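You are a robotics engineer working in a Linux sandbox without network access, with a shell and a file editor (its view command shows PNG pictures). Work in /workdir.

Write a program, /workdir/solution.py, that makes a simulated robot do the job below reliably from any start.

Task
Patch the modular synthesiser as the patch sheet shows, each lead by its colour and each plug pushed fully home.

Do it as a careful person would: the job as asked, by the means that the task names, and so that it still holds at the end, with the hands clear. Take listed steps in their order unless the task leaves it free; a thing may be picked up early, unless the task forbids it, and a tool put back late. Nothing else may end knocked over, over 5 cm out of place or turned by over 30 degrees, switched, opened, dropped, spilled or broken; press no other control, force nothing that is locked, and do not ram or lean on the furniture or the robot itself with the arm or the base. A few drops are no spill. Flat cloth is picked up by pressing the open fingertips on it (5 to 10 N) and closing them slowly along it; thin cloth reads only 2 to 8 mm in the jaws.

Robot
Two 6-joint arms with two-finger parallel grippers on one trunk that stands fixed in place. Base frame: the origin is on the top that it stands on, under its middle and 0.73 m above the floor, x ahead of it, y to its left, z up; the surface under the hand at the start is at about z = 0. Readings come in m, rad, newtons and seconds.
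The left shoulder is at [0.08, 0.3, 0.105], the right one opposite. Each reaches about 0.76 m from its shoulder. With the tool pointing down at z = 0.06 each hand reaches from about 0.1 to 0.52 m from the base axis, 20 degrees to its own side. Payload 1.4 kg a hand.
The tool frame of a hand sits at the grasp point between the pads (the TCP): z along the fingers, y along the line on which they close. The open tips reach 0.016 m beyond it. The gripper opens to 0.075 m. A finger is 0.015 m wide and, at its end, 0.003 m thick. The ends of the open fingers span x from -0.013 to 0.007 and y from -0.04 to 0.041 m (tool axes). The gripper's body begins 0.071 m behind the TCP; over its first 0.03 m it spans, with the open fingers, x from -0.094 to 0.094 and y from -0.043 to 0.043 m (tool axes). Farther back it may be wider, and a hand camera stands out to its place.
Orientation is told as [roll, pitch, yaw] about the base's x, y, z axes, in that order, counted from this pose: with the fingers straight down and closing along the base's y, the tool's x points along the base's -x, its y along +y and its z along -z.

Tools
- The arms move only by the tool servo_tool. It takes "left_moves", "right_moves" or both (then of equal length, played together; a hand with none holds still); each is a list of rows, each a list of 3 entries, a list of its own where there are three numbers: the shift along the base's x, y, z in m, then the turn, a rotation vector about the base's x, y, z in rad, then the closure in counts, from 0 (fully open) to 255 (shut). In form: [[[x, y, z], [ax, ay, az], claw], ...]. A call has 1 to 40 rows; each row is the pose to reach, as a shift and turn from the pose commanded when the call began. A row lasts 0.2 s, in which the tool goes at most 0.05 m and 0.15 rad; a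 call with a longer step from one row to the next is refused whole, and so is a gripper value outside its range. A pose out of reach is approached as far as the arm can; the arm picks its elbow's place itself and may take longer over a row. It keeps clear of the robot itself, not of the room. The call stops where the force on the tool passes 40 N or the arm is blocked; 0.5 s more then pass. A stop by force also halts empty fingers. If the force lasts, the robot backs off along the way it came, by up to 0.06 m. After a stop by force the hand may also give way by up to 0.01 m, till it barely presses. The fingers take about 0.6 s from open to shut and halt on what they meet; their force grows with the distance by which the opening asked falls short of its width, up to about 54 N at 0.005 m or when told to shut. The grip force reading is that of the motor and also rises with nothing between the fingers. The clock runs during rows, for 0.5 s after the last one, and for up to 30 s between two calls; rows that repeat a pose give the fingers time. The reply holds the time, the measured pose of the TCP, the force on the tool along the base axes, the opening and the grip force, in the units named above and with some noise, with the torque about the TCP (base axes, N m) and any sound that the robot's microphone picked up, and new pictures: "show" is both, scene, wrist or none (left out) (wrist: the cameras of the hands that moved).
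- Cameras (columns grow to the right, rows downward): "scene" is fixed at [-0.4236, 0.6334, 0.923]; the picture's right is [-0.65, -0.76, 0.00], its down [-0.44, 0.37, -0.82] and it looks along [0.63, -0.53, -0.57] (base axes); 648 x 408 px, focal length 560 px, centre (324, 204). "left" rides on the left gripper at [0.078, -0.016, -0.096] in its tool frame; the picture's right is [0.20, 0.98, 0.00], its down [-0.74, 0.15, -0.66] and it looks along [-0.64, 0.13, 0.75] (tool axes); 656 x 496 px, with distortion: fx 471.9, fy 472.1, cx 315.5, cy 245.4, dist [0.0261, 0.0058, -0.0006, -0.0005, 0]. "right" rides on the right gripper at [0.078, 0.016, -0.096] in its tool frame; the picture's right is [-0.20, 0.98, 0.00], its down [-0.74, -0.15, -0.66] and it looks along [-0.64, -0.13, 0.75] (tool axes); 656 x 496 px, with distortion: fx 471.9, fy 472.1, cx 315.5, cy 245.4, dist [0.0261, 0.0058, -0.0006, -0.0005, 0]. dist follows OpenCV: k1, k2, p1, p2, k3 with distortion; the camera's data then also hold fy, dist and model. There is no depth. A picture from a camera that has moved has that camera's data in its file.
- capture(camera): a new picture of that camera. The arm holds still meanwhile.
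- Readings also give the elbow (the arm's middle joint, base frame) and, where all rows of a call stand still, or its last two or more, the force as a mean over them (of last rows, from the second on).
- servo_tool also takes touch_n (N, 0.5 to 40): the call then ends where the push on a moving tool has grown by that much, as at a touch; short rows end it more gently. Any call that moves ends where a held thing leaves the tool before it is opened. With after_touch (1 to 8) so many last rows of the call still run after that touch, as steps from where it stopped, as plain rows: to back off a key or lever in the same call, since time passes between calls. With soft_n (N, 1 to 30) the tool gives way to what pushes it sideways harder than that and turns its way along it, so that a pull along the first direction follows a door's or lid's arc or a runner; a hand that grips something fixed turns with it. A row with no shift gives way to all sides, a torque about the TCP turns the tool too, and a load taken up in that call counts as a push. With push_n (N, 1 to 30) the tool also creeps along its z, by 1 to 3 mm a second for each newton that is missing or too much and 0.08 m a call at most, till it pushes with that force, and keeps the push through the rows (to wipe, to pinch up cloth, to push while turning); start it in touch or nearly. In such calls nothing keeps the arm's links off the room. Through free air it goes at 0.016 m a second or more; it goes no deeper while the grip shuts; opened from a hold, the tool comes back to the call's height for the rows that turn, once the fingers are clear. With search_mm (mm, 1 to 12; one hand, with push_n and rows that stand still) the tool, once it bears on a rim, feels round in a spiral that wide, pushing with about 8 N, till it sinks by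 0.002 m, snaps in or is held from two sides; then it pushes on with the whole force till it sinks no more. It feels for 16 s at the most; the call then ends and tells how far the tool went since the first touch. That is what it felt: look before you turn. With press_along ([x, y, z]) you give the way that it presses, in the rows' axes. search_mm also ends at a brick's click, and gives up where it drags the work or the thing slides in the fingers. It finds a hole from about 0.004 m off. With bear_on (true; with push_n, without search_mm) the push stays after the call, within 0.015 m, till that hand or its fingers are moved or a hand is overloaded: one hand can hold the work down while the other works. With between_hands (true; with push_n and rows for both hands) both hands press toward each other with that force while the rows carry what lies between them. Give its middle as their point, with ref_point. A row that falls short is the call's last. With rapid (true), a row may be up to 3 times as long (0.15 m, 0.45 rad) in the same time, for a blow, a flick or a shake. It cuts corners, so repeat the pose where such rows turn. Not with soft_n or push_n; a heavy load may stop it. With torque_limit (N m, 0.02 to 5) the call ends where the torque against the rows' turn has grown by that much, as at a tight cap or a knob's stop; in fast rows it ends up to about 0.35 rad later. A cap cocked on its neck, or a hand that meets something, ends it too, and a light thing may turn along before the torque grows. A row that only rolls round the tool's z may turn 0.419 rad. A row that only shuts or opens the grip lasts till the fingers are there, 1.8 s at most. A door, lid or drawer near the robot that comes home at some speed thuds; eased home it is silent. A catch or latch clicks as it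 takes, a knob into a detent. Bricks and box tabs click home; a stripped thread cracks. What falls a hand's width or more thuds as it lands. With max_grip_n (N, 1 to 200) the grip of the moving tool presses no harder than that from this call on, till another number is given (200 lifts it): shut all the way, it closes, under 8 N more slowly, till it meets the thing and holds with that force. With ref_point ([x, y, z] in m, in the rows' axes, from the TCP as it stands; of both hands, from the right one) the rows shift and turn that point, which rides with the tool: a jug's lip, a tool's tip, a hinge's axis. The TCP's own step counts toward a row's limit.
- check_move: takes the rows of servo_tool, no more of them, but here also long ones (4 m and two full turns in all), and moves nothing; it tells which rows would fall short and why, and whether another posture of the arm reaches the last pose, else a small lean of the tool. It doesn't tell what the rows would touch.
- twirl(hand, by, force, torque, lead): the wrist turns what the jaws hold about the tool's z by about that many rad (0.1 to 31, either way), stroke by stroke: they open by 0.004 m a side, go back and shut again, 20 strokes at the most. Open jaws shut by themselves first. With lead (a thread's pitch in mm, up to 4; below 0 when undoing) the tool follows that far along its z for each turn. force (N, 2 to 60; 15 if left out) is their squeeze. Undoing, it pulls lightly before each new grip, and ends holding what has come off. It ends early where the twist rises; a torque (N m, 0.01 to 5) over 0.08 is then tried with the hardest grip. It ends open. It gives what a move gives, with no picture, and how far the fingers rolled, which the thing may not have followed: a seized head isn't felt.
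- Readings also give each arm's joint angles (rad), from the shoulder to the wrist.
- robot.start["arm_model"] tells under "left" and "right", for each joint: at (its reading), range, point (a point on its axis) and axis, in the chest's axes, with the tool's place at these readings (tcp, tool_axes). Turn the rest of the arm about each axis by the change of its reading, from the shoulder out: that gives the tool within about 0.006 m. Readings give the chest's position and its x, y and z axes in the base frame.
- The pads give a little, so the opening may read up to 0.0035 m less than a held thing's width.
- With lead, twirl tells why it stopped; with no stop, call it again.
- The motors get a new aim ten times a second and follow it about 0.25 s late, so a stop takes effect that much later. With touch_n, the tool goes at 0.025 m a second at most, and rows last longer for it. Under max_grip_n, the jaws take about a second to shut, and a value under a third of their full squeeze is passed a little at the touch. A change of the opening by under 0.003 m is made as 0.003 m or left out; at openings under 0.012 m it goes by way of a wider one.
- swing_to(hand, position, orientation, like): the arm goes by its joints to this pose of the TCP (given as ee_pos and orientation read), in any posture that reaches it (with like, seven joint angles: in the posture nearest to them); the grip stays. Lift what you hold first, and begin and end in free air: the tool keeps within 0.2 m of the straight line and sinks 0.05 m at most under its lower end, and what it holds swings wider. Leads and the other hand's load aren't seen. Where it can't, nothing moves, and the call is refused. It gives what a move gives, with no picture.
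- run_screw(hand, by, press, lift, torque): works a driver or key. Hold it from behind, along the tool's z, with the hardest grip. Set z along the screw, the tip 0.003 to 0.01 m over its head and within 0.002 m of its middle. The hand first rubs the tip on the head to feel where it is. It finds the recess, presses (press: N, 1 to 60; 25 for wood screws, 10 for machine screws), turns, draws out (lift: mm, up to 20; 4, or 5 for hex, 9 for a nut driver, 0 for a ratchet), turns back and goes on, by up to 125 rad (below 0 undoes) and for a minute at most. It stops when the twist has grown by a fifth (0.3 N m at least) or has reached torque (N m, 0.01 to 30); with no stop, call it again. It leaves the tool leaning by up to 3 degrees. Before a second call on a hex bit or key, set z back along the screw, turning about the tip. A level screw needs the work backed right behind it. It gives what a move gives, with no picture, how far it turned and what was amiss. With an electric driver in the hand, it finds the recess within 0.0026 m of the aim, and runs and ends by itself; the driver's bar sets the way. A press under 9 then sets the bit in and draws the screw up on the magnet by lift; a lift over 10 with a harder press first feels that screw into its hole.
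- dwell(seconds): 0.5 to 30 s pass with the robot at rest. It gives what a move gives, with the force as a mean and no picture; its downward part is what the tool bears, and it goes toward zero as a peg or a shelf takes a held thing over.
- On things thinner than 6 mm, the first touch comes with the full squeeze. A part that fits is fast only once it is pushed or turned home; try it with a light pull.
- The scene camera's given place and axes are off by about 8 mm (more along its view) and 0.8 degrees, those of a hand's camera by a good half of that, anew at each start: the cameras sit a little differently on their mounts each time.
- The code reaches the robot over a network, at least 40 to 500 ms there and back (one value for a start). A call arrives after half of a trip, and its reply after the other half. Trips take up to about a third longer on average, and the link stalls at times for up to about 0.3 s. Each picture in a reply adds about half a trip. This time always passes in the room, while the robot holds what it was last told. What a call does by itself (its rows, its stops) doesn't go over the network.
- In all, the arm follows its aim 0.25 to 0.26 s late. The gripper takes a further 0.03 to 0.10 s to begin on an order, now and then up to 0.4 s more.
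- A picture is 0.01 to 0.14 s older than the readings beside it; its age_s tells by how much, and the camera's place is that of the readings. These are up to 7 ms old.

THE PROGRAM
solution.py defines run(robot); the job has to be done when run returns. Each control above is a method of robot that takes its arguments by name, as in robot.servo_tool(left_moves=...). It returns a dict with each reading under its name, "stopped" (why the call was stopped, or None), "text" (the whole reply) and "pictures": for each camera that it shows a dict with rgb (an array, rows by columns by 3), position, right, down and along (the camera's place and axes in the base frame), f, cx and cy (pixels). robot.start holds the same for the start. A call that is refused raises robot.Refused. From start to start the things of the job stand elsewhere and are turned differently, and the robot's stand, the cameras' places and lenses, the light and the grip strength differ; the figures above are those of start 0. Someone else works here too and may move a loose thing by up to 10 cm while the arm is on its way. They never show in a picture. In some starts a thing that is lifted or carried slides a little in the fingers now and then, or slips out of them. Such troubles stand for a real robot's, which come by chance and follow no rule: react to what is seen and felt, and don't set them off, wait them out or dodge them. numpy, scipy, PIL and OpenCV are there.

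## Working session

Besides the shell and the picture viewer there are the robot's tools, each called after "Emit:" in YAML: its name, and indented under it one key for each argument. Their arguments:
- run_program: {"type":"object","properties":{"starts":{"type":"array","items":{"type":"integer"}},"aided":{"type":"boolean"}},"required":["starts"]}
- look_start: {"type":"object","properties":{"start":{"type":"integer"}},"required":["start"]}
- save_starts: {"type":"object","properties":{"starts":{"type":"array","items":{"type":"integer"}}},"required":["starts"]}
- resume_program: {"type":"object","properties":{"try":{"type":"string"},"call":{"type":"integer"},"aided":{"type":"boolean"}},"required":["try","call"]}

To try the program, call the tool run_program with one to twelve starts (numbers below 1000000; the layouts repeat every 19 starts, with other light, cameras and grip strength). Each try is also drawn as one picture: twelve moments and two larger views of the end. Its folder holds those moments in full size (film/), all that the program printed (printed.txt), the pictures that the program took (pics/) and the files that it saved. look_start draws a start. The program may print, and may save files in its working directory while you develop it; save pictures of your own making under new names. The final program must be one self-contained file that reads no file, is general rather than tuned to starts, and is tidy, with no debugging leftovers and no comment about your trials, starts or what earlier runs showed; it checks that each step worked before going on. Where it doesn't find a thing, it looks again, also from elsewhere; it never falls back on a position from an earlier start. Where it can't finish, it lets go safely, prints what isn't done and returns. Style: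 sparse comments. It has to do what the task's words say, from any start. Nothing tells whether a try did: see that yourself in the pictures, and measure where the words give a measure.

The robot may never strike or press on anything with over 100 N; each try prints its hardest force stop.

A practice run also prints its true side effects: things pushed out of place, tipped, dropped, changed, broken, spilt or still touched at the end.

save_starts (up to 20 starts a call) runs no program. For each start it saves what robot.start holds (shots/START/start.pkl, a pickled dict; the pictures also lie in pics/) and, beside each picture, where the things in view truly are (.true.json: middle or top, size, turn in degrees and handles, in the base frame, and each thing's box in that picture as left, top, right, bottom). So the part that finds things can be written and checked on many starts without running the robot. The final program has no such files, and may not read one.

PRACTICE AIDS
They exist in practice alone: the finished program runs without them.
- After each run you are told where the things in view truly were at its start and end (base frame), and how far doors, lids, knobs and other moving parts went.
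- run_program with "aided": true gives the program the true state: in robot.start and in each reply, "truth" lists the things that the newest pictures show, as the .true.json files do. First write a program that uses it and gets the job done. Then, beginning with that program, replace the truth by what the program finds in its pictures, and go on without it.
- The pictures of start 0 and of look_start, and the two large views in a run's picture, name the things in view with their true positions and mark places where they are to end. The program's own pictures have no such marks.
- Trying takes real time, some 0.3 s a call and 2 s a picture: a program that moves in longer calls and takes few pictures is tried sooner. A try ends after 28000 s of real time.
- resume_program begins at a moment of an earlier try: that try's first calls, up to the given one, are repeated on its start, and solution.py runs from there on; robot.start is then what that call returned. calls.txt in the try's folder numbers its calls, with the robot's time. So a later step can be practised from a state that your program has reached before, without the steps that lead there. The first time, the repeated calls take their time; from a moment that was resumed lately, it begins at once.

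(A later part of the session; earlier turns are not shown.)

```bash
cd /workdir; wc src/*.py dev/dbg.py; cat src/a_geom.py src/c_arm.py
```

```text
  146   822  5810 src/a_geom.py
  384  2527 19745 src/b_vision.py
  207  1288 10447 src/c_arm.py
  259  1733 14105 src/d_scene.py
  591  3399 31877 src/e_job.py
   84   278  4688 dev/dbg.py
 1671 10047 86672 total
"""Patch a modular synthesiser as its patch sheet shows."""
from collections import Counter
from itertools import product

import cv2
import numpy as np
from scipy.optimize import least_squares
from scipy.spatial.transform import Rotation

rad = np.radians
norm = np.linalg.norm
UP = np.array([0.0, 0.0, 1.0])
TOOL_DOWN = np.diag([-1.0, 1.0, -1.0])
JOINTS = [0, 1, 3, 4, 5, 6]
MAX_OPENING, PICK_OPENINGS = 0.075, (0.028, 0.022, 0.034)
STIFFNESS = np.array([80.0, 80.0, 80.0, 10.0, 10.0, 10.0])
FRICTION = rad([0.2, 0.5, 0.5, 0.25, 0.4, 0.2])
USUAL_OFFSETS, OFFSET_SPREAD = rad([0, 1.4, -0.6, 2.3, 0, 0]), rad([1.3, 0.8, 0.8, 1.5, 2, 2])

# In the tool's frame: a fingertip, where a plug is pinched, and a finger's sections (z, thickness, least x).
TIP = np.array([0.005, 0.0015, 0.016])
PINCH = np.array([-0.003, 0.0, 0.012])
FINGER = np.array([[0.016, 0.002, -0.005], [-0.015, 0.0075, -0.022], [-0.036, 0.016, -0.045], [-0.056, 0.024, -0.088]])

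# The panel's frame: x toward the knobs, y to the left, origin in the middle of its face.
COLUMN, ROW, PANEL_Z = 0.052, 0.037, 0.052
SOCKETS = [(c, r) for c in range(6) for r in range(3) if (c, r) not in ((0, 2), (2, 2))]
JACKS = np.array([[0.024 - r * ROW, (2.5 - c) * COLUMN, 0.0] for c, r in SOCKETS])
HALF_DEPTH, HALF_WIDTH = 0.084, 0.169
SHEET_SCALE, SHEET_LEAN = 1.067, rad(30)

# A plug, measured from the middle of its body toward its pin: body, tail and cable, as (place, radius) of their rims.
BODY_R, PIN_END, HOME_Z = 0.0058, 0.0268, 0.012
PLUG = np.array([[(0.0128, BODY_R), (-0.0146, BODY_R)], [(-0.012, 0.0045), (-0.023, 0.0028)], [(-0.021, 0.002), (-0.045, 0.002)]])

# Slants (degrees) at which a plug may be taken, with their costs, and where its middle lies once it is swung in.
SLANTS = {22: 0.3, 32: 0.0, 46: 0.3, 60: 0.4, 68: 0.7, 76: 1.2, 84: 2.0, 92: 5.0, 105: 9.0, 120: 9.5,
          -60: 9.5, -75: 9.0, -90: 8.5, -105: 9.0, -120: 9.5}
WIPED = np.array([-0.003, 0.0, 0.019])

# Poses over the panel from which each hand is calibrated: x, y toward its side, z, azimuth, lean and claw.
SURVEY = ((-0.09, 0.07, 0.11, -20, 12, 255), (-0.02, 0.05, 0.07, 40, 25, 0), (-0.03, 0.07, 0.06, -10, 10, 0),
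          (-0.03, -0.04, 0.06, -40, 25, 0), (-0.03, 0.1, 0.09, -80, 5, 0))

# Hue from, hue to (degrees) and least saturation.
COLOURS = {"red": (-15, 10, 0.45), "orange": (13, 28.5, 0.63), "yellow": (42, 60, 0.58),
           "green": (90, 160, 0.28), "blue": (200, 235, 0.38), "purple": (245, 300, 0.28)}


def unit(v):
    return np.asarray(v, float) / max(norm(v), 1e-12)


def rot(v):
    return cv2.Rodrigues(np.asarray(v, float))[0]


def rotvec(R):
    return Rotation.from_matrix(R).as_rotvec()


def yawed(angle):
    return rot([0.0, 0.0, angle])


def heading(v):
    return np.arctan2(v[1], v[0])


def level(v):
    return np.array([v[0], v[1], 0.0])


def direction(azimuth, rise=0.0):
    return np.array([np.cos(azimuth) * np.cos(rise), np.sin(azimuth) * np.cos(rise), np.sin(rise)])


def wrapped(angle):
    return (angle + np.pi) % (2 * np.pi) - np.pi


def angle_between(a, b):
    return np.arccos(np.clip(unit(a) @ unit(b), -1, 1))


def turn_onto(a, b):
    return rot(unit(np.cross(a, b)) * angle_between(a, b))


def facing(azimuth, lean=0.0):
    """Tool axes with the camera looking toward the azimuth and the fingers leaning that way."""
    return yawed(azimuth) @ rot([0.0, -lean, 0.0]) @ TOOL_DOWN


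def holding(axis, slant, roll=0.0):
    """Tool axes that hold a plug with this axis from above, its pin slanting toward the camera by that much."""
    down = rot(axis * roll) @ unit(axis * axis[2] - UP) * np.sign(slant)
    x, z = axis * np.sin(slant) - down * np.cos(slant), axis * np.cos(slant) + down * np.sin(slant)
    return np.c_[x, np.cross(z, x), z]


def planned_hold(slant):
    """Where a plug is to sit in the fingers (see in_hand)."""
    return np.r_[PINCH + 0.004 * np.array([np.sin(slant), 0, np.cos(slant)]), slant, 0]


def claw_for(opening):
    return int(round(255 * (1 - opening / MAX_OPENING)))


class Chain:
    """An arm's kinematics."""

    def __init__(self, model, chest):
        self.home = np.array(model["at"])[JOINTS]
        self.low, self.high = np.array(model["range"])[JOINTS].T
        self.high[3] -= rad(4)
        self.points = np.array(model["point"])[JOINTS] + chest
        self.axes = np.array([unit(a) for a in np.array(model["axis"])[JOINTS]])
        self.tcp = np.array(model["tcp"]) + chest
        self.tool = Rotation.from_matrix(np.array(model["tool_axes"]).T).as_matrix()

    def forward(self, q):
        """The tool's place and axes, and each joint's point and axis."""
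        R, t = np.eye(3), np.zeros(3)
        points, axes = np.empty((6, 3)), np.empty((6, 3))
        for i, (point, axis) in enumerate(zip(self.points, self.axes)):
            points[i], axes[i] = R @ point + t, R @ axis
            R = R @ rot(axis * (q[i] - self.home[i]))
            t = points[i] - R @ point
        return R @ self.tcp + t, R @ self.tool, points, axes

    def inverse(self, p, R, q=None, shift=0.0, margin=0.0, weight=0.2):
        """Joint angles nearest to the pose, and by how much they miss it."""
        q = (self.home if q is None else q).copy()
        miss = np.inf
        for _ in range(60):
            at, axes_at, points, axes = self.forward(q)
            error = np.r_[p - at, weight * rotvec(R @ axes_at.T)]
            before, miss = miss, norm(error)
            if miss < 2e-5 or abs(before - miss) < 2e-3 * miss:
                break
            J = np.vstack([np.cross(axes, at - points).T, weight * axes.T])
            step = np.linalg.solve(J.T @ J + 1e-4 * np.eye(6), J.T @ error)
            q = np.clip(q + step * min(1, 0.5 / abs(step).max()), self.low + shift + margin, self.high + shift - margin)
        return q, miss


class Arm:
    """One arm. Poses are true ones: the readings corrected by the joint offsets found at the start."""

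    def __init__(self, robot, name, readings):
        self.robot, self.name, self.readings = robot, name, readings
        self.side = 1 if name == "left" else -1
        self.chain = Chain(readings["arm_model"][name], np.array(readings["chest position"]))
        self.base = level(self.chain.points[0])
        self.offsets = USUAL_OFFSETS
        self.drag = np.zeros(6)
        self.gains = np.ones(3)
        self.claw = 0
        self.sounds = ""
        self.hold = planned_hold(np.pi / 2)
        picture = readings["pictures"][name]
        p, R = self.aim = self.read_pose()
        axes = np.c_[picture["right"], picture["down"], picture["along"]]
        self.eye, self.eye_axes = R.T @ (picture["position"] - p), Rotation.from_matrix(R.T @ axes).as_matrix()

    def read(self, what):
        return np.array(self.readings[f"{self.name}_{what}"])

    def read_pose(self):
        return self.read("ee_pos"), Rotation.from_euler("xyz", self.read("orientation")).as_matrix() @ TOOL_DOWN

    def read_joints(self):
        q = self.read("joint angles")[JOINTS]
        at, axes_at, points, axes = self.chain.forward(q)
        p, R = self.read_pose()
        J = np.vstack([np.cross(axes, at - points).T, 0.2 * axes.T])
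        return q + np.linalg.solve(J.T @ J + 1e-3 * np.eye(6), J.T @ np.r_[p - at, 0.2 * rotvec(R @ axes_at.T)])

    def joints(self):
        return self.read_joints() + self.offsets

    def aimed_joints(self):
        return self.chain.inverse(*self.aim, self.read_joints())[0] + self.offsets

    def pose(self, q=None):
        return self.chain.forward(self.joints() if q is None else q)[:2]

    def place_of(self, point):
        p, R = self.pose()
        return p + R @ point

    def nearest(self, p, R, near=None, margin=0.02, weight=0.2):
        return self.chain.inverse(np.asarray(p, float), R, near, self.offsets, margin, weight)

    def seed(self, p, R):
        outward = heading(p - self.base)
        q = self.chain.home.copy()
        q[[0, 5]] = np.sign(self.chain.axes[[0, 5], 2]) * [outward, wrapped(heading(R[:, 1]) - np.pi / 2 - outward)]
        return q

    def solve(self, p, R, margin=0.04):
        near = self.seed(p, R)
        if abs(near[5]) > 2.7:
            return None
        q, miss = self.nearest(p, R, near, margin)
        return q if miss < 5e-4 else None

    def within_limits(self, q):
        return (q - self.offsets > self.chain.low).all() and (q - self.offsets < self.chain.high).all()

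    def note(self, reply):
        self.readings.update(reply)
        self.sounds += str(reply.get("heard") or "")
        return reply

    def send(self, path, claw=None, **options):
        """Aim at these joint angles, one row each or more where the step is long. False if the arm was stopped."""
        self.claw = self.claw if claw is None else int(claw)
        aims = [self.aim]
        for q in path:
            (p0, R0), (p, R) = aims[-1], self.pose(np.clip(q - self.offsets, self.chain.low, self.chain.high))
            turn = rotvec(R @ R0.T)
            count = int(max(norm(p - p0) / 0.048, norm(turn) / 0.145)) + 1
            aims += [(p0 + (p - p0) * k / count, rot(turn * k / count) @ R0) for k in range(1, count + 1)]
        for first in range(1, len(aims), 40):
            p0, R0 = self.aim
            rows = aims[first:first + 40]
            moves = [[(p - p0).tolist(), rotvec(R @ R0.T).tolist(), self.claw] for p, R in rows]
            reply = self.note(self.robot.servo_tool(**{f"{self.name}_moves": moves}, **options))
            self.aim = rows[-1]
            force = self.read("contact_force")
            felt = self.pushing(self.read_joints(), -force, PINCH)
            if reply["stopped"] or "out of reach" in reply["text"] or abs(self.aimed_joints() - self.offsets - felt)[:3].max() > rad(4):
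                D('RESYNC',deg(self.aimed_joints() - self.offsets - felt),force) #DBG
                self.aim = self.read_pose() if reply["stopped"] or norm(force) < 8 else self.pose(felt)
                return False
        return True

    def trim(self):
        """At rest in free air: draw the remembered aim, which drifts, toward where the arm is."""
        (aim, aimed), (p, R) = self.aim, self.read_pose()
        shift, turn = p - aim, rotvec(R @ aimed.T)
        share = 0.8 if norm(shift) > 0.009 and norm(self.read("contact_force")) < 5 else 0.2
        self.aim, self.drag = (aim + share * shift, rot(share * turn) @ aimed), np.zeros(6)

    def between(self, q0, q1, step=0.035):
        poses = [self.pose(q0 + (q1 - q0) * k / 4) for k in range(5)]
        steps = [max(norm(a[0] - b[0]) / step, norm(rotvec(a[1] @ b[1].T)) / 0.13) for a, b in zip(poses, poses[1:])]
        count = int(4 * max(steps)) + 1
        return [q0 + (q1 - q0) * k / count for k in range(1, count + 1)]

    def through(self, stations, step=0.035):
        stations = [self.aimed_joints(), *stations]
        return [q for a, b in zip(stations, stations[1:]) for q in self.between(a, b, step)]

    def shifted(self, q, shift, weight=0.2):
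        p, R = self.pose(q)
        return self.nearest(p + shift, R, q, 0.01, weight)[0]

    def nudge(self, shift, step=0.008):
        return self.send(self.through([self.shifted(self.aimed_joints(), shift)], step))

    def bring(self, point, target, R, step=0.012):
        return self.send(self.through([self.nearest(target - R @ point, R, self.aimed_joints(), 0.01, 0.05)[0]], step))

    def creep(self, shift):
        """A small move, each joint being aimed beyond its goal by as much as friction will hold it back."""
        q = self.joints()
        goal = self.shifted(q, shift)
        lead = self.drag + FRICTION * np.clip((goal - q) / rad(0.1), -1, 1)
        self.send([q + lead, *self.between(q + lead, goal + lead, 0.004)])
        return goal - self.joints()

    def adjust(self, shift):
        """Creep through free air, and learn from what is left over."""
        self.drag = np.clip(self.drag + 0.6 * self.creep(shift), -3 * FRICTION, 3 * FRICTION)

    def pushing(self, q, force, point):
        """The aim that makes the soft joints, standing at q, bear with this force on a point of the tool."""
        p, R, points, axes = self.chain.forward(q)
        return q + np.cross(axes, p + R @ point - points) @ force / STIFFNESS

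    def grip(self, claw, force=200, sink=0.0):
        q = self.aimed_joints()
        return self.send([self.shifted(q, -sink * UP) if sink else q] * 3, claw, max_grip_n=force)

    def finger_sections(self, opening):
        return np.array([[[[x, way * (opening / 2 + y), z] for x, y in ((0.0065, 0), (0.0065, thick), (rear, 0.8 * thick), (rear, 0))]
                          for z, thick, rear in FINGER] for way in (1, -1)])

    def view(self, picture):
        p, R = self.pose()
        sections = self.finger_sections(self.read("opening"))
        solids = [finger[k:k + 2].reshape(-1, 3) for finger in sections for k in range(len(FINGER) - 1)]
        solids.append(np.array([[x, y, z] for x in (0.008, -0.094) for y in (-0.05, 0.05) for z in (-0.056, -0.09)]))
        return View(picture, p + R @ self.eye, R @ self.eye_axes, self.gains, [solid @ R.T + p for solid in solids])

    def look(self):
        return self.view(self.note(self.robot.capture(camera=self.name))["pictures"][self.name])

    def spheres(self, q, opening):
        """Middles and radii of spheres that cover the hand and the arm, with some room to spare."""
        p, R, points, axes = self.chain.forward(q)
        sections = self.finger_sections(opening)
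        shares = np.linspace(0, 1, 5)[:, None, None, None, None]
        fingers = (sections[:, :-1] * (1 - shares) + sections[:, 1:] * shares).reshape(-1, 3)
        plate = [[x, y, -0.075] for x in (0.004, -0.044, -0.09) for y in (-0.04, 0.04)]
        hand = np.vstack([fingers, plate, [self.eye, [0.03, 0, -0.11], [-0.044, 0, -0.115], [-0.044, 0, -0.165]]])
        links = [points[4] - 0.03 * axes[4], *np.linspace(points[3], points[2], 5), *np.linspace(points[2], self.base, 5)]
        radii = np.r_[0.001 + 0.09 * (0.016 - fingers[:, 2]), [0.012] * 6, 0.022, 0.015, 0.04, 0.04, [0.048] * 11]
        return np.vstack([hand @ R.T + p, links]), radii

    def find_eye(self, views):
        """Correct the camera's place on the hand by where it sees the open fingertips."""
        view = views[0]
        dark = (np.mean([v.dark() for v in views], axis=0) > 0.6).astype(np.uint8)
        tips = np.array([TIP * [1, way, 1] + [0, way * self.read("opening") / 2, 0] for way in (1, -1)])
        seen = [find_fingertip(dark, uv) for uv in view.lens((tips - self.eye) @ self.eye_axes)]
        if any(uv is None for uv in seen):
            return False

        def residuals(x):
            uv = view.lens((tips - self.eye - x[:3]) @ self.eye_axes @ rot(x[3:]))
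            return np.r_[(uv - seen).ravel() / 0.3, x[:3] / 0.01, x[3:] / 0.005]

        x = least_squares(residuals, np.zeros(6)).x
        self.eye, self.eye_axes = self.eye + x[:3], self.eye_axes @ rot(x[3:])
        return True

    def holds_something(self):
        return self.claw == 255 and self.read("opening") > 0.002

    def holds_plug(self):
        return self.claw == 255 and 0.0095 < self.read("opening") < 0.0128

    def see_hold(self, colour):
        """Look how a plug of that colour sits in the fingers, and keep that as hold. False if none is seen."""
        view, (p, R) = self.look(), self.pose()
        image = np.dstack([np.sqrt(view.smooth), cv2.blur(view.mask(colour, 0.04).astype(np.float32), (3, 3))])
        score, hold = max((fit_hold(view, image, p, R, slant) for slant in rad(np.arange(26, 100, 14))), key=lambda fit: fit[0])
        centre, axis = in_hand(hold)
        coloured = sample(image[..., 3], view.pixels(p + (centre + np.outer([0, 0.004, 0.008, 0.02, 0.023], axis)) @ R.T))
        if hold[3] < rad(50):
            # Foreshortened, the plug looks flatter than it is.
            hold[3] -= rad(3)
            hold[:3] += PIN_END * (axis - in_hand(hold)[1])
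        D('hold',mm(hold[:3]),deg(hold[3:]),round(score,1),coloured.round(1),self.read('opening'),true_slant(self,colour)) #DBG
        if score < 26 or coloured[:3].max() < 0.5 or coloured[3:].min() > 0.5 or not self.holds_plug():
            return False
        self.hold = hold
        return True
```

```bash
cd /workdir; cat src/d_scene.py
```

```text
class Panel:
    """The synthesiser's place, and a map of the print on its face by which a hand's camera finds its own place."""

    CELL = 0.0005

    def __init__(self):
        self.p, self.R = np.array([0.28, 0.0, PANEL_Z]), np.eye(3)
        x, y = np.mgrid[-0.082:0.05:self.CELL, -0.154:0.154:self.CELL]
        self.cells = np.dstack([x, y, 0 * x])
        self.forget()

    def forget(self):
        self.sightings = []
        self.print = np.ones(self.cells.shape[:2], np.float32)
        self.sharpness = np.zeros_like(self.print)

    def at(self, x, y, z=0.0):
        return self.p + self.R @ [x, y, z]

    def local(self, points):
        return (points - self.p) @ self.R

    def jack(self, index):
        return self.at(*JACKS[index])

    def place(self, p, R):
        self.p, self.R = level(p) + PANEL_Z * UP, yawed(heading(R[:, 0]))

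    def sight(self, arm, view):
        """Look for the jacks in a view, and note them if there is no doubt which is which."""
        uv = panel_rings(view)
        matches = grid_matches(view, uv, PANEL_Z * UP, np.eye(3))
        best = [match for match in matches if len(match[0]) == len(matches[0][0])]
        if not best:
            return False
        jacks, seen, p, R = min(best, key=lambda match: norm(match[2] - self.p))
        if not self.sightings:
            self.place(p, R)
        expected = any(sighting[0] is arm for sighting in self.sightings) and norm(p - self.p) < 0.02
        if not (len(jacks) >= 12 and len(best) == 1 or len(jacks) >= 6 and expected):
            return False
        self.sightings.append((arm, arm.read_joints(), view.lens, JACKS[jacks], uv[seen]))
        flat, _, sharpness = self.flatten(view, p, R)
        better = sharpness > self.sharpness
        self.print[better], self.sharpness[better] = flat[better], sharpness[better]
        return True

    def white_balance(self, view):
        points = self.cells[::8, ::8].reshape(-1, 3) @ self.R.T + self.p
        white = np.median(sample(view.smooth, view.pixels(points[view.sees(points)])), axis=0)
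        return np.clip(white.mean() / white, 0.8, 1.25)

    def calibrate(self, arms):
        """Find the arms' joint offsets together with the panel's place. Tells whether all sightings fit."""
        def residuals(x):
            errors = []
            for arm, q, lens, jacks, uv in self.sightings:
                p, R = arm.pose(q + (x[:6] if arm is arms[0] else x[6:12]))
                points = jacks @ yawed(x[14]).T + [x[12], x[13], PANEL_Z]
                errors.append((lens(((points - p) @ R - arm.eye) @ arm.eye_axes) - uv).ravel() / 4)
            return np.r_[np.concatenate(errors), (x[:12] - np.tile(USUAL_OFFSETS, 2)) / np.tile(OFFSET_SPREAD, 2)]

        x = least_squares(residuals, np.r_[arms[0].offsets, arms[1].offsets, self.p[:2], heading(self.R[:, 0])], loss="soft_l1").x
        arms[0].offsets, arms[1].offsets = x[:6], x[6:12]
        self.place(x[12:14], yawed(x[14]))
        D('calib',4*abs(residuals(x)[:-12]).max(),4*abs(residuals(x)[:-12]).mean()) #DBG
        return abs(residuals(x)).max() < 8

    def flatten(self, view, p, R, cells=None):
        """The face as seen from above: its brightness, each cell's pixel, and pixels per mm (0 where it is hidden)."""
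        points = (self.cells if cells is None else cells) @ R.T + p
        uv = np.clip(view.pixels(points), -99, 9999).astype(np.float32)
        coloured = (view.hsv[..., 1] > 0.3) & (view.smooth.max(2) - view.smooth.min(2) > 22)
        free = 1 - cv2.dilate(view.hand | coloured.astype(np.uint8), disc(5))
        seen = (cv2.remap(free, uv, None, cv2.INTER_NEAREST) > 0) & (view.depth(points) > 0.03)
        grey = cv2.remap(view.grey, uv, None, cv2.INTER_LINEAR, borderMode=cv2.BORDER_REPLICATE)
        ground = cv2.blur(cv2.dilate(grey * seen, np.ones((31, 31), np.uint8)), (15, 15))
        flat = np.where(seen, np.minimum(grey / np.maximum(0.9 * ground, 1), 1), 1).astype(np.float32)
        return flat, uv, seen * 0.001 * view.f * abs((view.p - p) @ R[:, 2]) / ((points - view.p) ** 2).sum(2)

    def search(self, view):
        """The rough place and axes, far round the last ones, at which the print fits this view best."""
        def ink(flat, seen):
            coarse, seen = (cv2.resize(image.astype(np.float32), None, fx=0.25, fy=0.25, interpolation=cv2.INTER_AREA) for image in (flat, seen))
            return np.clip(cv2.GaussianBlur(coarse, (0, 0), 0.8) - cv2.GaussianBlur(coarse, (0, 0), 4), -0.25, 0.25) * seen

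        reach = 0.14
        x, y = np.mgrid[-0.082 - reach:0.05 + reach:self.CELL, -0.154 - reach:0.154 + reach:self.CELL]
        flat, _, sharpness = self.flatten(view, self.p, self.R, np.dstack([x, y, 0 * x]))
        seen, printed = ink(flat, sharpness > 0.4), ink(self.print, self.sharpness > 0)
        middle = (0.154 + reach) / (4 * self.CELL), (0.082 + reach) / (4 * self.CELL)
        fits = []
        for turn in np.arange(-36, 37, 1.5):
            turned = cv2.warpAffine(seen, cv2.getRotationMatrix2D(middle, -turn, 1), seen.shape[::-1])
            _, peak, _, (column, row) = cv2.minMaxLoc(cv2.matchTemplate(turned, printed, cv2.TM_CCORR))
            fits.append((peak, turn, 4 * self.CELL * row - reach, 4 * self.CELL * column - reach))
        _, turn, x, y = max(fits)
        self.dbg=sorted(fits)[::-1] #DBG
        R = self.R @ yawed(rad(turn))
        return self.p + R @ [x, y, 0], R

    def track(self, view, origin, axes):
        """The panel's place and axes as this view has them, from a close guess; or None."""
        corners = cv2.goodFeaturesToTrack(self.print, 400, 0.03, 9, blockSize=9).reshape(-1, 2).astype(int)

        def pose_of(x):
            turn = rot(x[3:])
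            return view.p + turn @ (origin - view.p) + x[:3], turn @ axes

        x, half = np.zeros(6), 14
        for reach, scale in ((30, 3.0), (8, 1.0), (3, 0.5)):
            flat, uv, sharpness = self.flatten(view, *pose_of(x))
            pad = half + reach
            flat = np.pad(flat, pad, constant_values=1)
            printed = np.pad(np.where(sharpness > 0, self.print, np.float32(1)) if reach < 10 else self.print, half, constant_values=1)
            usable = cv2.blur((sharpness > 0.45).astype(np.float32), (2 * half, 2 * half)) > 0.8
            points, pixels = [], []
            for column, row in corners[usable[corners[:, 1], corners[:, 0]]]:
                score = cv2.matchTemplate(flat[row:row + 2 * pad + 1, column:column + 2 * pad + 1],
                                          printed[row:row + 2 * half + 1, column:column + 2 * half + 1], cv2.TM_CCOEFF_NORMED)
                _, peak, _, (j, i) = cv2.minMaxLoc(score)
                if 0.65 < peak < 1 and 0 < min(i, j) and max(i, j) < 2 * reach:
                    fine = [(c - a) / (2 * (2 * b - a - c) + 1e-9) for a, b, c in (score[i, j - 1:j + 2], score[i - 1:i + 2, j])]
                    points.append(self.cells[row, column])
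                    pixels.append(sample(uv, np.array([column + j - reach, row + i - reach]) + fine))
            if len(points) < 6:
                return None

            def errors(y):
                p, R = pose_of(y)
                return view.pixels(np.array(points) @ R.T + p) - pixels

            for width in (6 * scale, scale):
                x = least_squares(lambda y: np.r_[errors(y).ravel() / width, y[:3] / 0.006, y[3:] / 0.02], x,
                                  loss="cauchy", x_scale=[1, 1, 1, 8, 8, 8]).x
            good = norm(errors(x), axis=1) < 3 * scale
        return pose_of(x) if good.sum() >= max(6, 0.4 * usable[corners[:, 1], corners[:, 0]].sum()) else None

    def displacement(self, p, R):
        return norm((JACKS @ (R - self.R).T + p - self.p)[:, :2], axis=1).max()

    def confirm(self, view):
        """The place and axes that this view gives the panel, if it is where it was."""
        found = self.track(view, self.p, self.R)
        return found if found and self.displacement(*found) < 0.01 else None


def box_distance(points, middle, half):
    beyond = abs(points - middle) - half
    return norm(np.maximum(beyond, 0), axis=-1) + np.minimum(beyond.max(-1), 0)


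def trunk_distance(points):
    return np.hypot(np.maximum(points[:, 0] + 0.15 * points[:, 2], 0), points[:, 1]) - 0.05


class Room:
    """What the arms have to keep clear of, and ways through it."""

    def __init__(self, arms):
        self.arms = arms
        self.panel = Panel()
        self.sheet = None
        self.board = self.panel.p, self.panel.R
        self.wall = 0.0
        self.seated = {}

    def sheet_pose(self):
        """The place and axes of the drawing on the patch sheet."""
        if self.sheet is None:
            return self.panel.at(0.22, 0, 0.1), self.panel.R @ rot([0, SHEET_LEAN - np.pi / 2, 0])
        return self.sheet

    def distance(self, points):
        local = self.panel.local(points)
        p, R = self.sheet_pose()
        page = (points - p) @ R
        behind = (points - p) @ unit(level(R[:, 0]))
        posts = [((0.063, (2.5 - column) * COLUMN, 0), (0.009, 0.009, 0.016)) for column in range(6)]
        posts += [(JACKS[jack], half) for jack in self.seated for half in ((0.006, 0.006, 0.04), (0.002, 0.002, 0.06))]
        middles, halves = np.array(posts + [((0, 0, -0.03), (HALF_DEPTH, HALF_WIDTH, 0.03))]).swapaxes(0, 1)
        return np.min([points[:, 2], box_distance(local[:, None], middles, halves).min(1),
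                       box_distance((points - self.board[0]) @ self.board[1], -PANEL_Z * UP, [HALF_DEPTH + 0.02, HALF_WIDTH + 0.02, 0.008]),
                       np.max([page[:, 2], abs(page[:, 1]) - 0.21, points[:, 2] - 0.265, behind - 0.11], axis=0) - 0.008,
                       max(self.wall, 0.13) - behind, trunk_distance(points),
                       np.maximum(0.465 - abs(points[:, 1] - (p[1] + self.board[0][1]) / 2), 0.25 - points[:, 0])], axis=0)

    def other(self, arm):
        return self.arms[arm is self.arms[0]]

    def clearance(self, arm, q, opening=0.012, lift=0.0):
        middles, radii = arm.spheres(q, opening)
        middles += lift * UP
        other = self.other(arm)
        others, sizes = (part[-21:] for part in other.spheres(other.read("joint angles")[JOINTS] + other.offsets, 0))
        apart = norm(middles[-21:, None] - others, axis=2) - radii[-21:, None] - sizes
        return min((self.distance(middles[:-2]) - radii[:-2]).min(), apart.min() - 0.01)

    def raised(self, arm, q, height):
        return arm.shifted(q, max(height - arm.pose(q)[0][2], 0) * UP, weight=0.02)

    def travel(self, arm, goal, height=0.0, claw=None, step=0.035):
        """Go to these joint angles by a clear way, crossing over at that height or higher."""
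        start, best = arm.aimed_joints(), None
        opening = max(arm.read("opening"), 0 if claw is None else MAX_OPENING * (1 - claw / 255))
        needed = min(0.008, self.clearance(arm, start, opening), self.clearance(arm, goal, opening)) - 0.001
        for top, inward in ((0, 0), (0.1, 0), (0.16, 0), (0.16, 0.06), (0.22, 0), (0.2, 0.12), (0.3, 0), (0.3, 0.15)):
            stations = [self.raised(arm, q, max(top, height)) for q in (start, goal)]
            middle = self.raised(arm, np.mean(stations, axis=0), max(top, height))
            if inward:
                middle = arm.shifted(middle, inward * unit(level(arm.base - arm.pose(middle)[0])), weight=0.02)
            path = arm.through([q for q in (stations[0], middle, stations[1]) if min(norm(q - start), norm(q - goal)) > 0.02] + [goal], step)
            room = min(self.clearance(arm, q, opening) for q in path)
            if best is None or room > best[0]:
                best = room, path
            if room >= needed:
                break
        if best[0] < needed - 0.012 or not arm.send(best[1], claw):
            D('TRAVEL FAILED',best[0],needed) #DBG
            return False
        arm.trim()
        return True

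    def viewpoint(self, arm, target, distance, azimuth, slope, opening=0.0):
        """Joint angles from which the camera sees the target, if it can toward that azimuth and that far from straight down."""
        options = [((turn / 50) ** 2 + ((lean + 25 - np.degrees(slope)) / 22) ** 2 + 6 * np.log(zoom) ** 2, turn, lean, zoom)
                   for turn in range(-135, 136, 15) for lean in range(-10, 71, 10) for zoom in (0.8, 1, 1.25, 1.55)]
        for _, turn, lean, zoom in sorted(options):
            R = facing(azimuth + rad(turn), rad(lean))
            eye = target - zoom * distance * (R @ unit(arm.eye_axes @ [0, -0.28, 1]))
            p = eye - R @ arm.eye
            over_panel = box_distance(self.panel.local(p)[:2], 0, np.array([HALF_DEPTH, HALF_WIDTH])) < 0.05
            if p[2] < (0.06 if not over_panel else 0.17 if self.seated else 0.11) or norm(level(p - arm.base)) < 0.13:
                continue
            if self.distance(np.linspace(eye, target, 12)[:-2]).min() < 0:
                continue
            q = arm.solve(p, R)
            if q is not None and self.clearance(arm, q, opening) > 0.015:
                return q
        return None

    def look_at(self, arm, target, distance, azimuth, slope=rad(30), claw=255):
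        q = self.viewpoint(arm, target, distance, azimuth, slope, MAX_OPENING * (1 - claw / 255))
        if q is None or not self.travel(arm, q, self.crossing_height(arm, q), claw):
            return None
        return arm.look()

    def crossing_height(self, arm, goal):
        """How high the tool has to stay on its way there, for the leads on the panel."""
        way = self.panel.local(np.linspace(arm.pose()[0], arm.pose(goal)[0], 8))
        near = box_distance(way[:, :2], 0, np.array([HALF_DEPTH, HALF_WIDTH])).min() < 0.04
        return 0.0 if norm(way[0] - way[-1]) < 0.03 else 0.06 if not near else 0.18 if self.seated else 0.11

    def park(self, arm):
        y = arm.side * max(0.33, arm.side * self.panel.p[1] + 0.38)
        q = arm.nearest([0.24, y, 0.16], facing(0, rad(10)))[0]
        return abs(q - arm.joints()).max() < 0.1 or self.travel(arm, q, self.crossing_height(arm, q))
```

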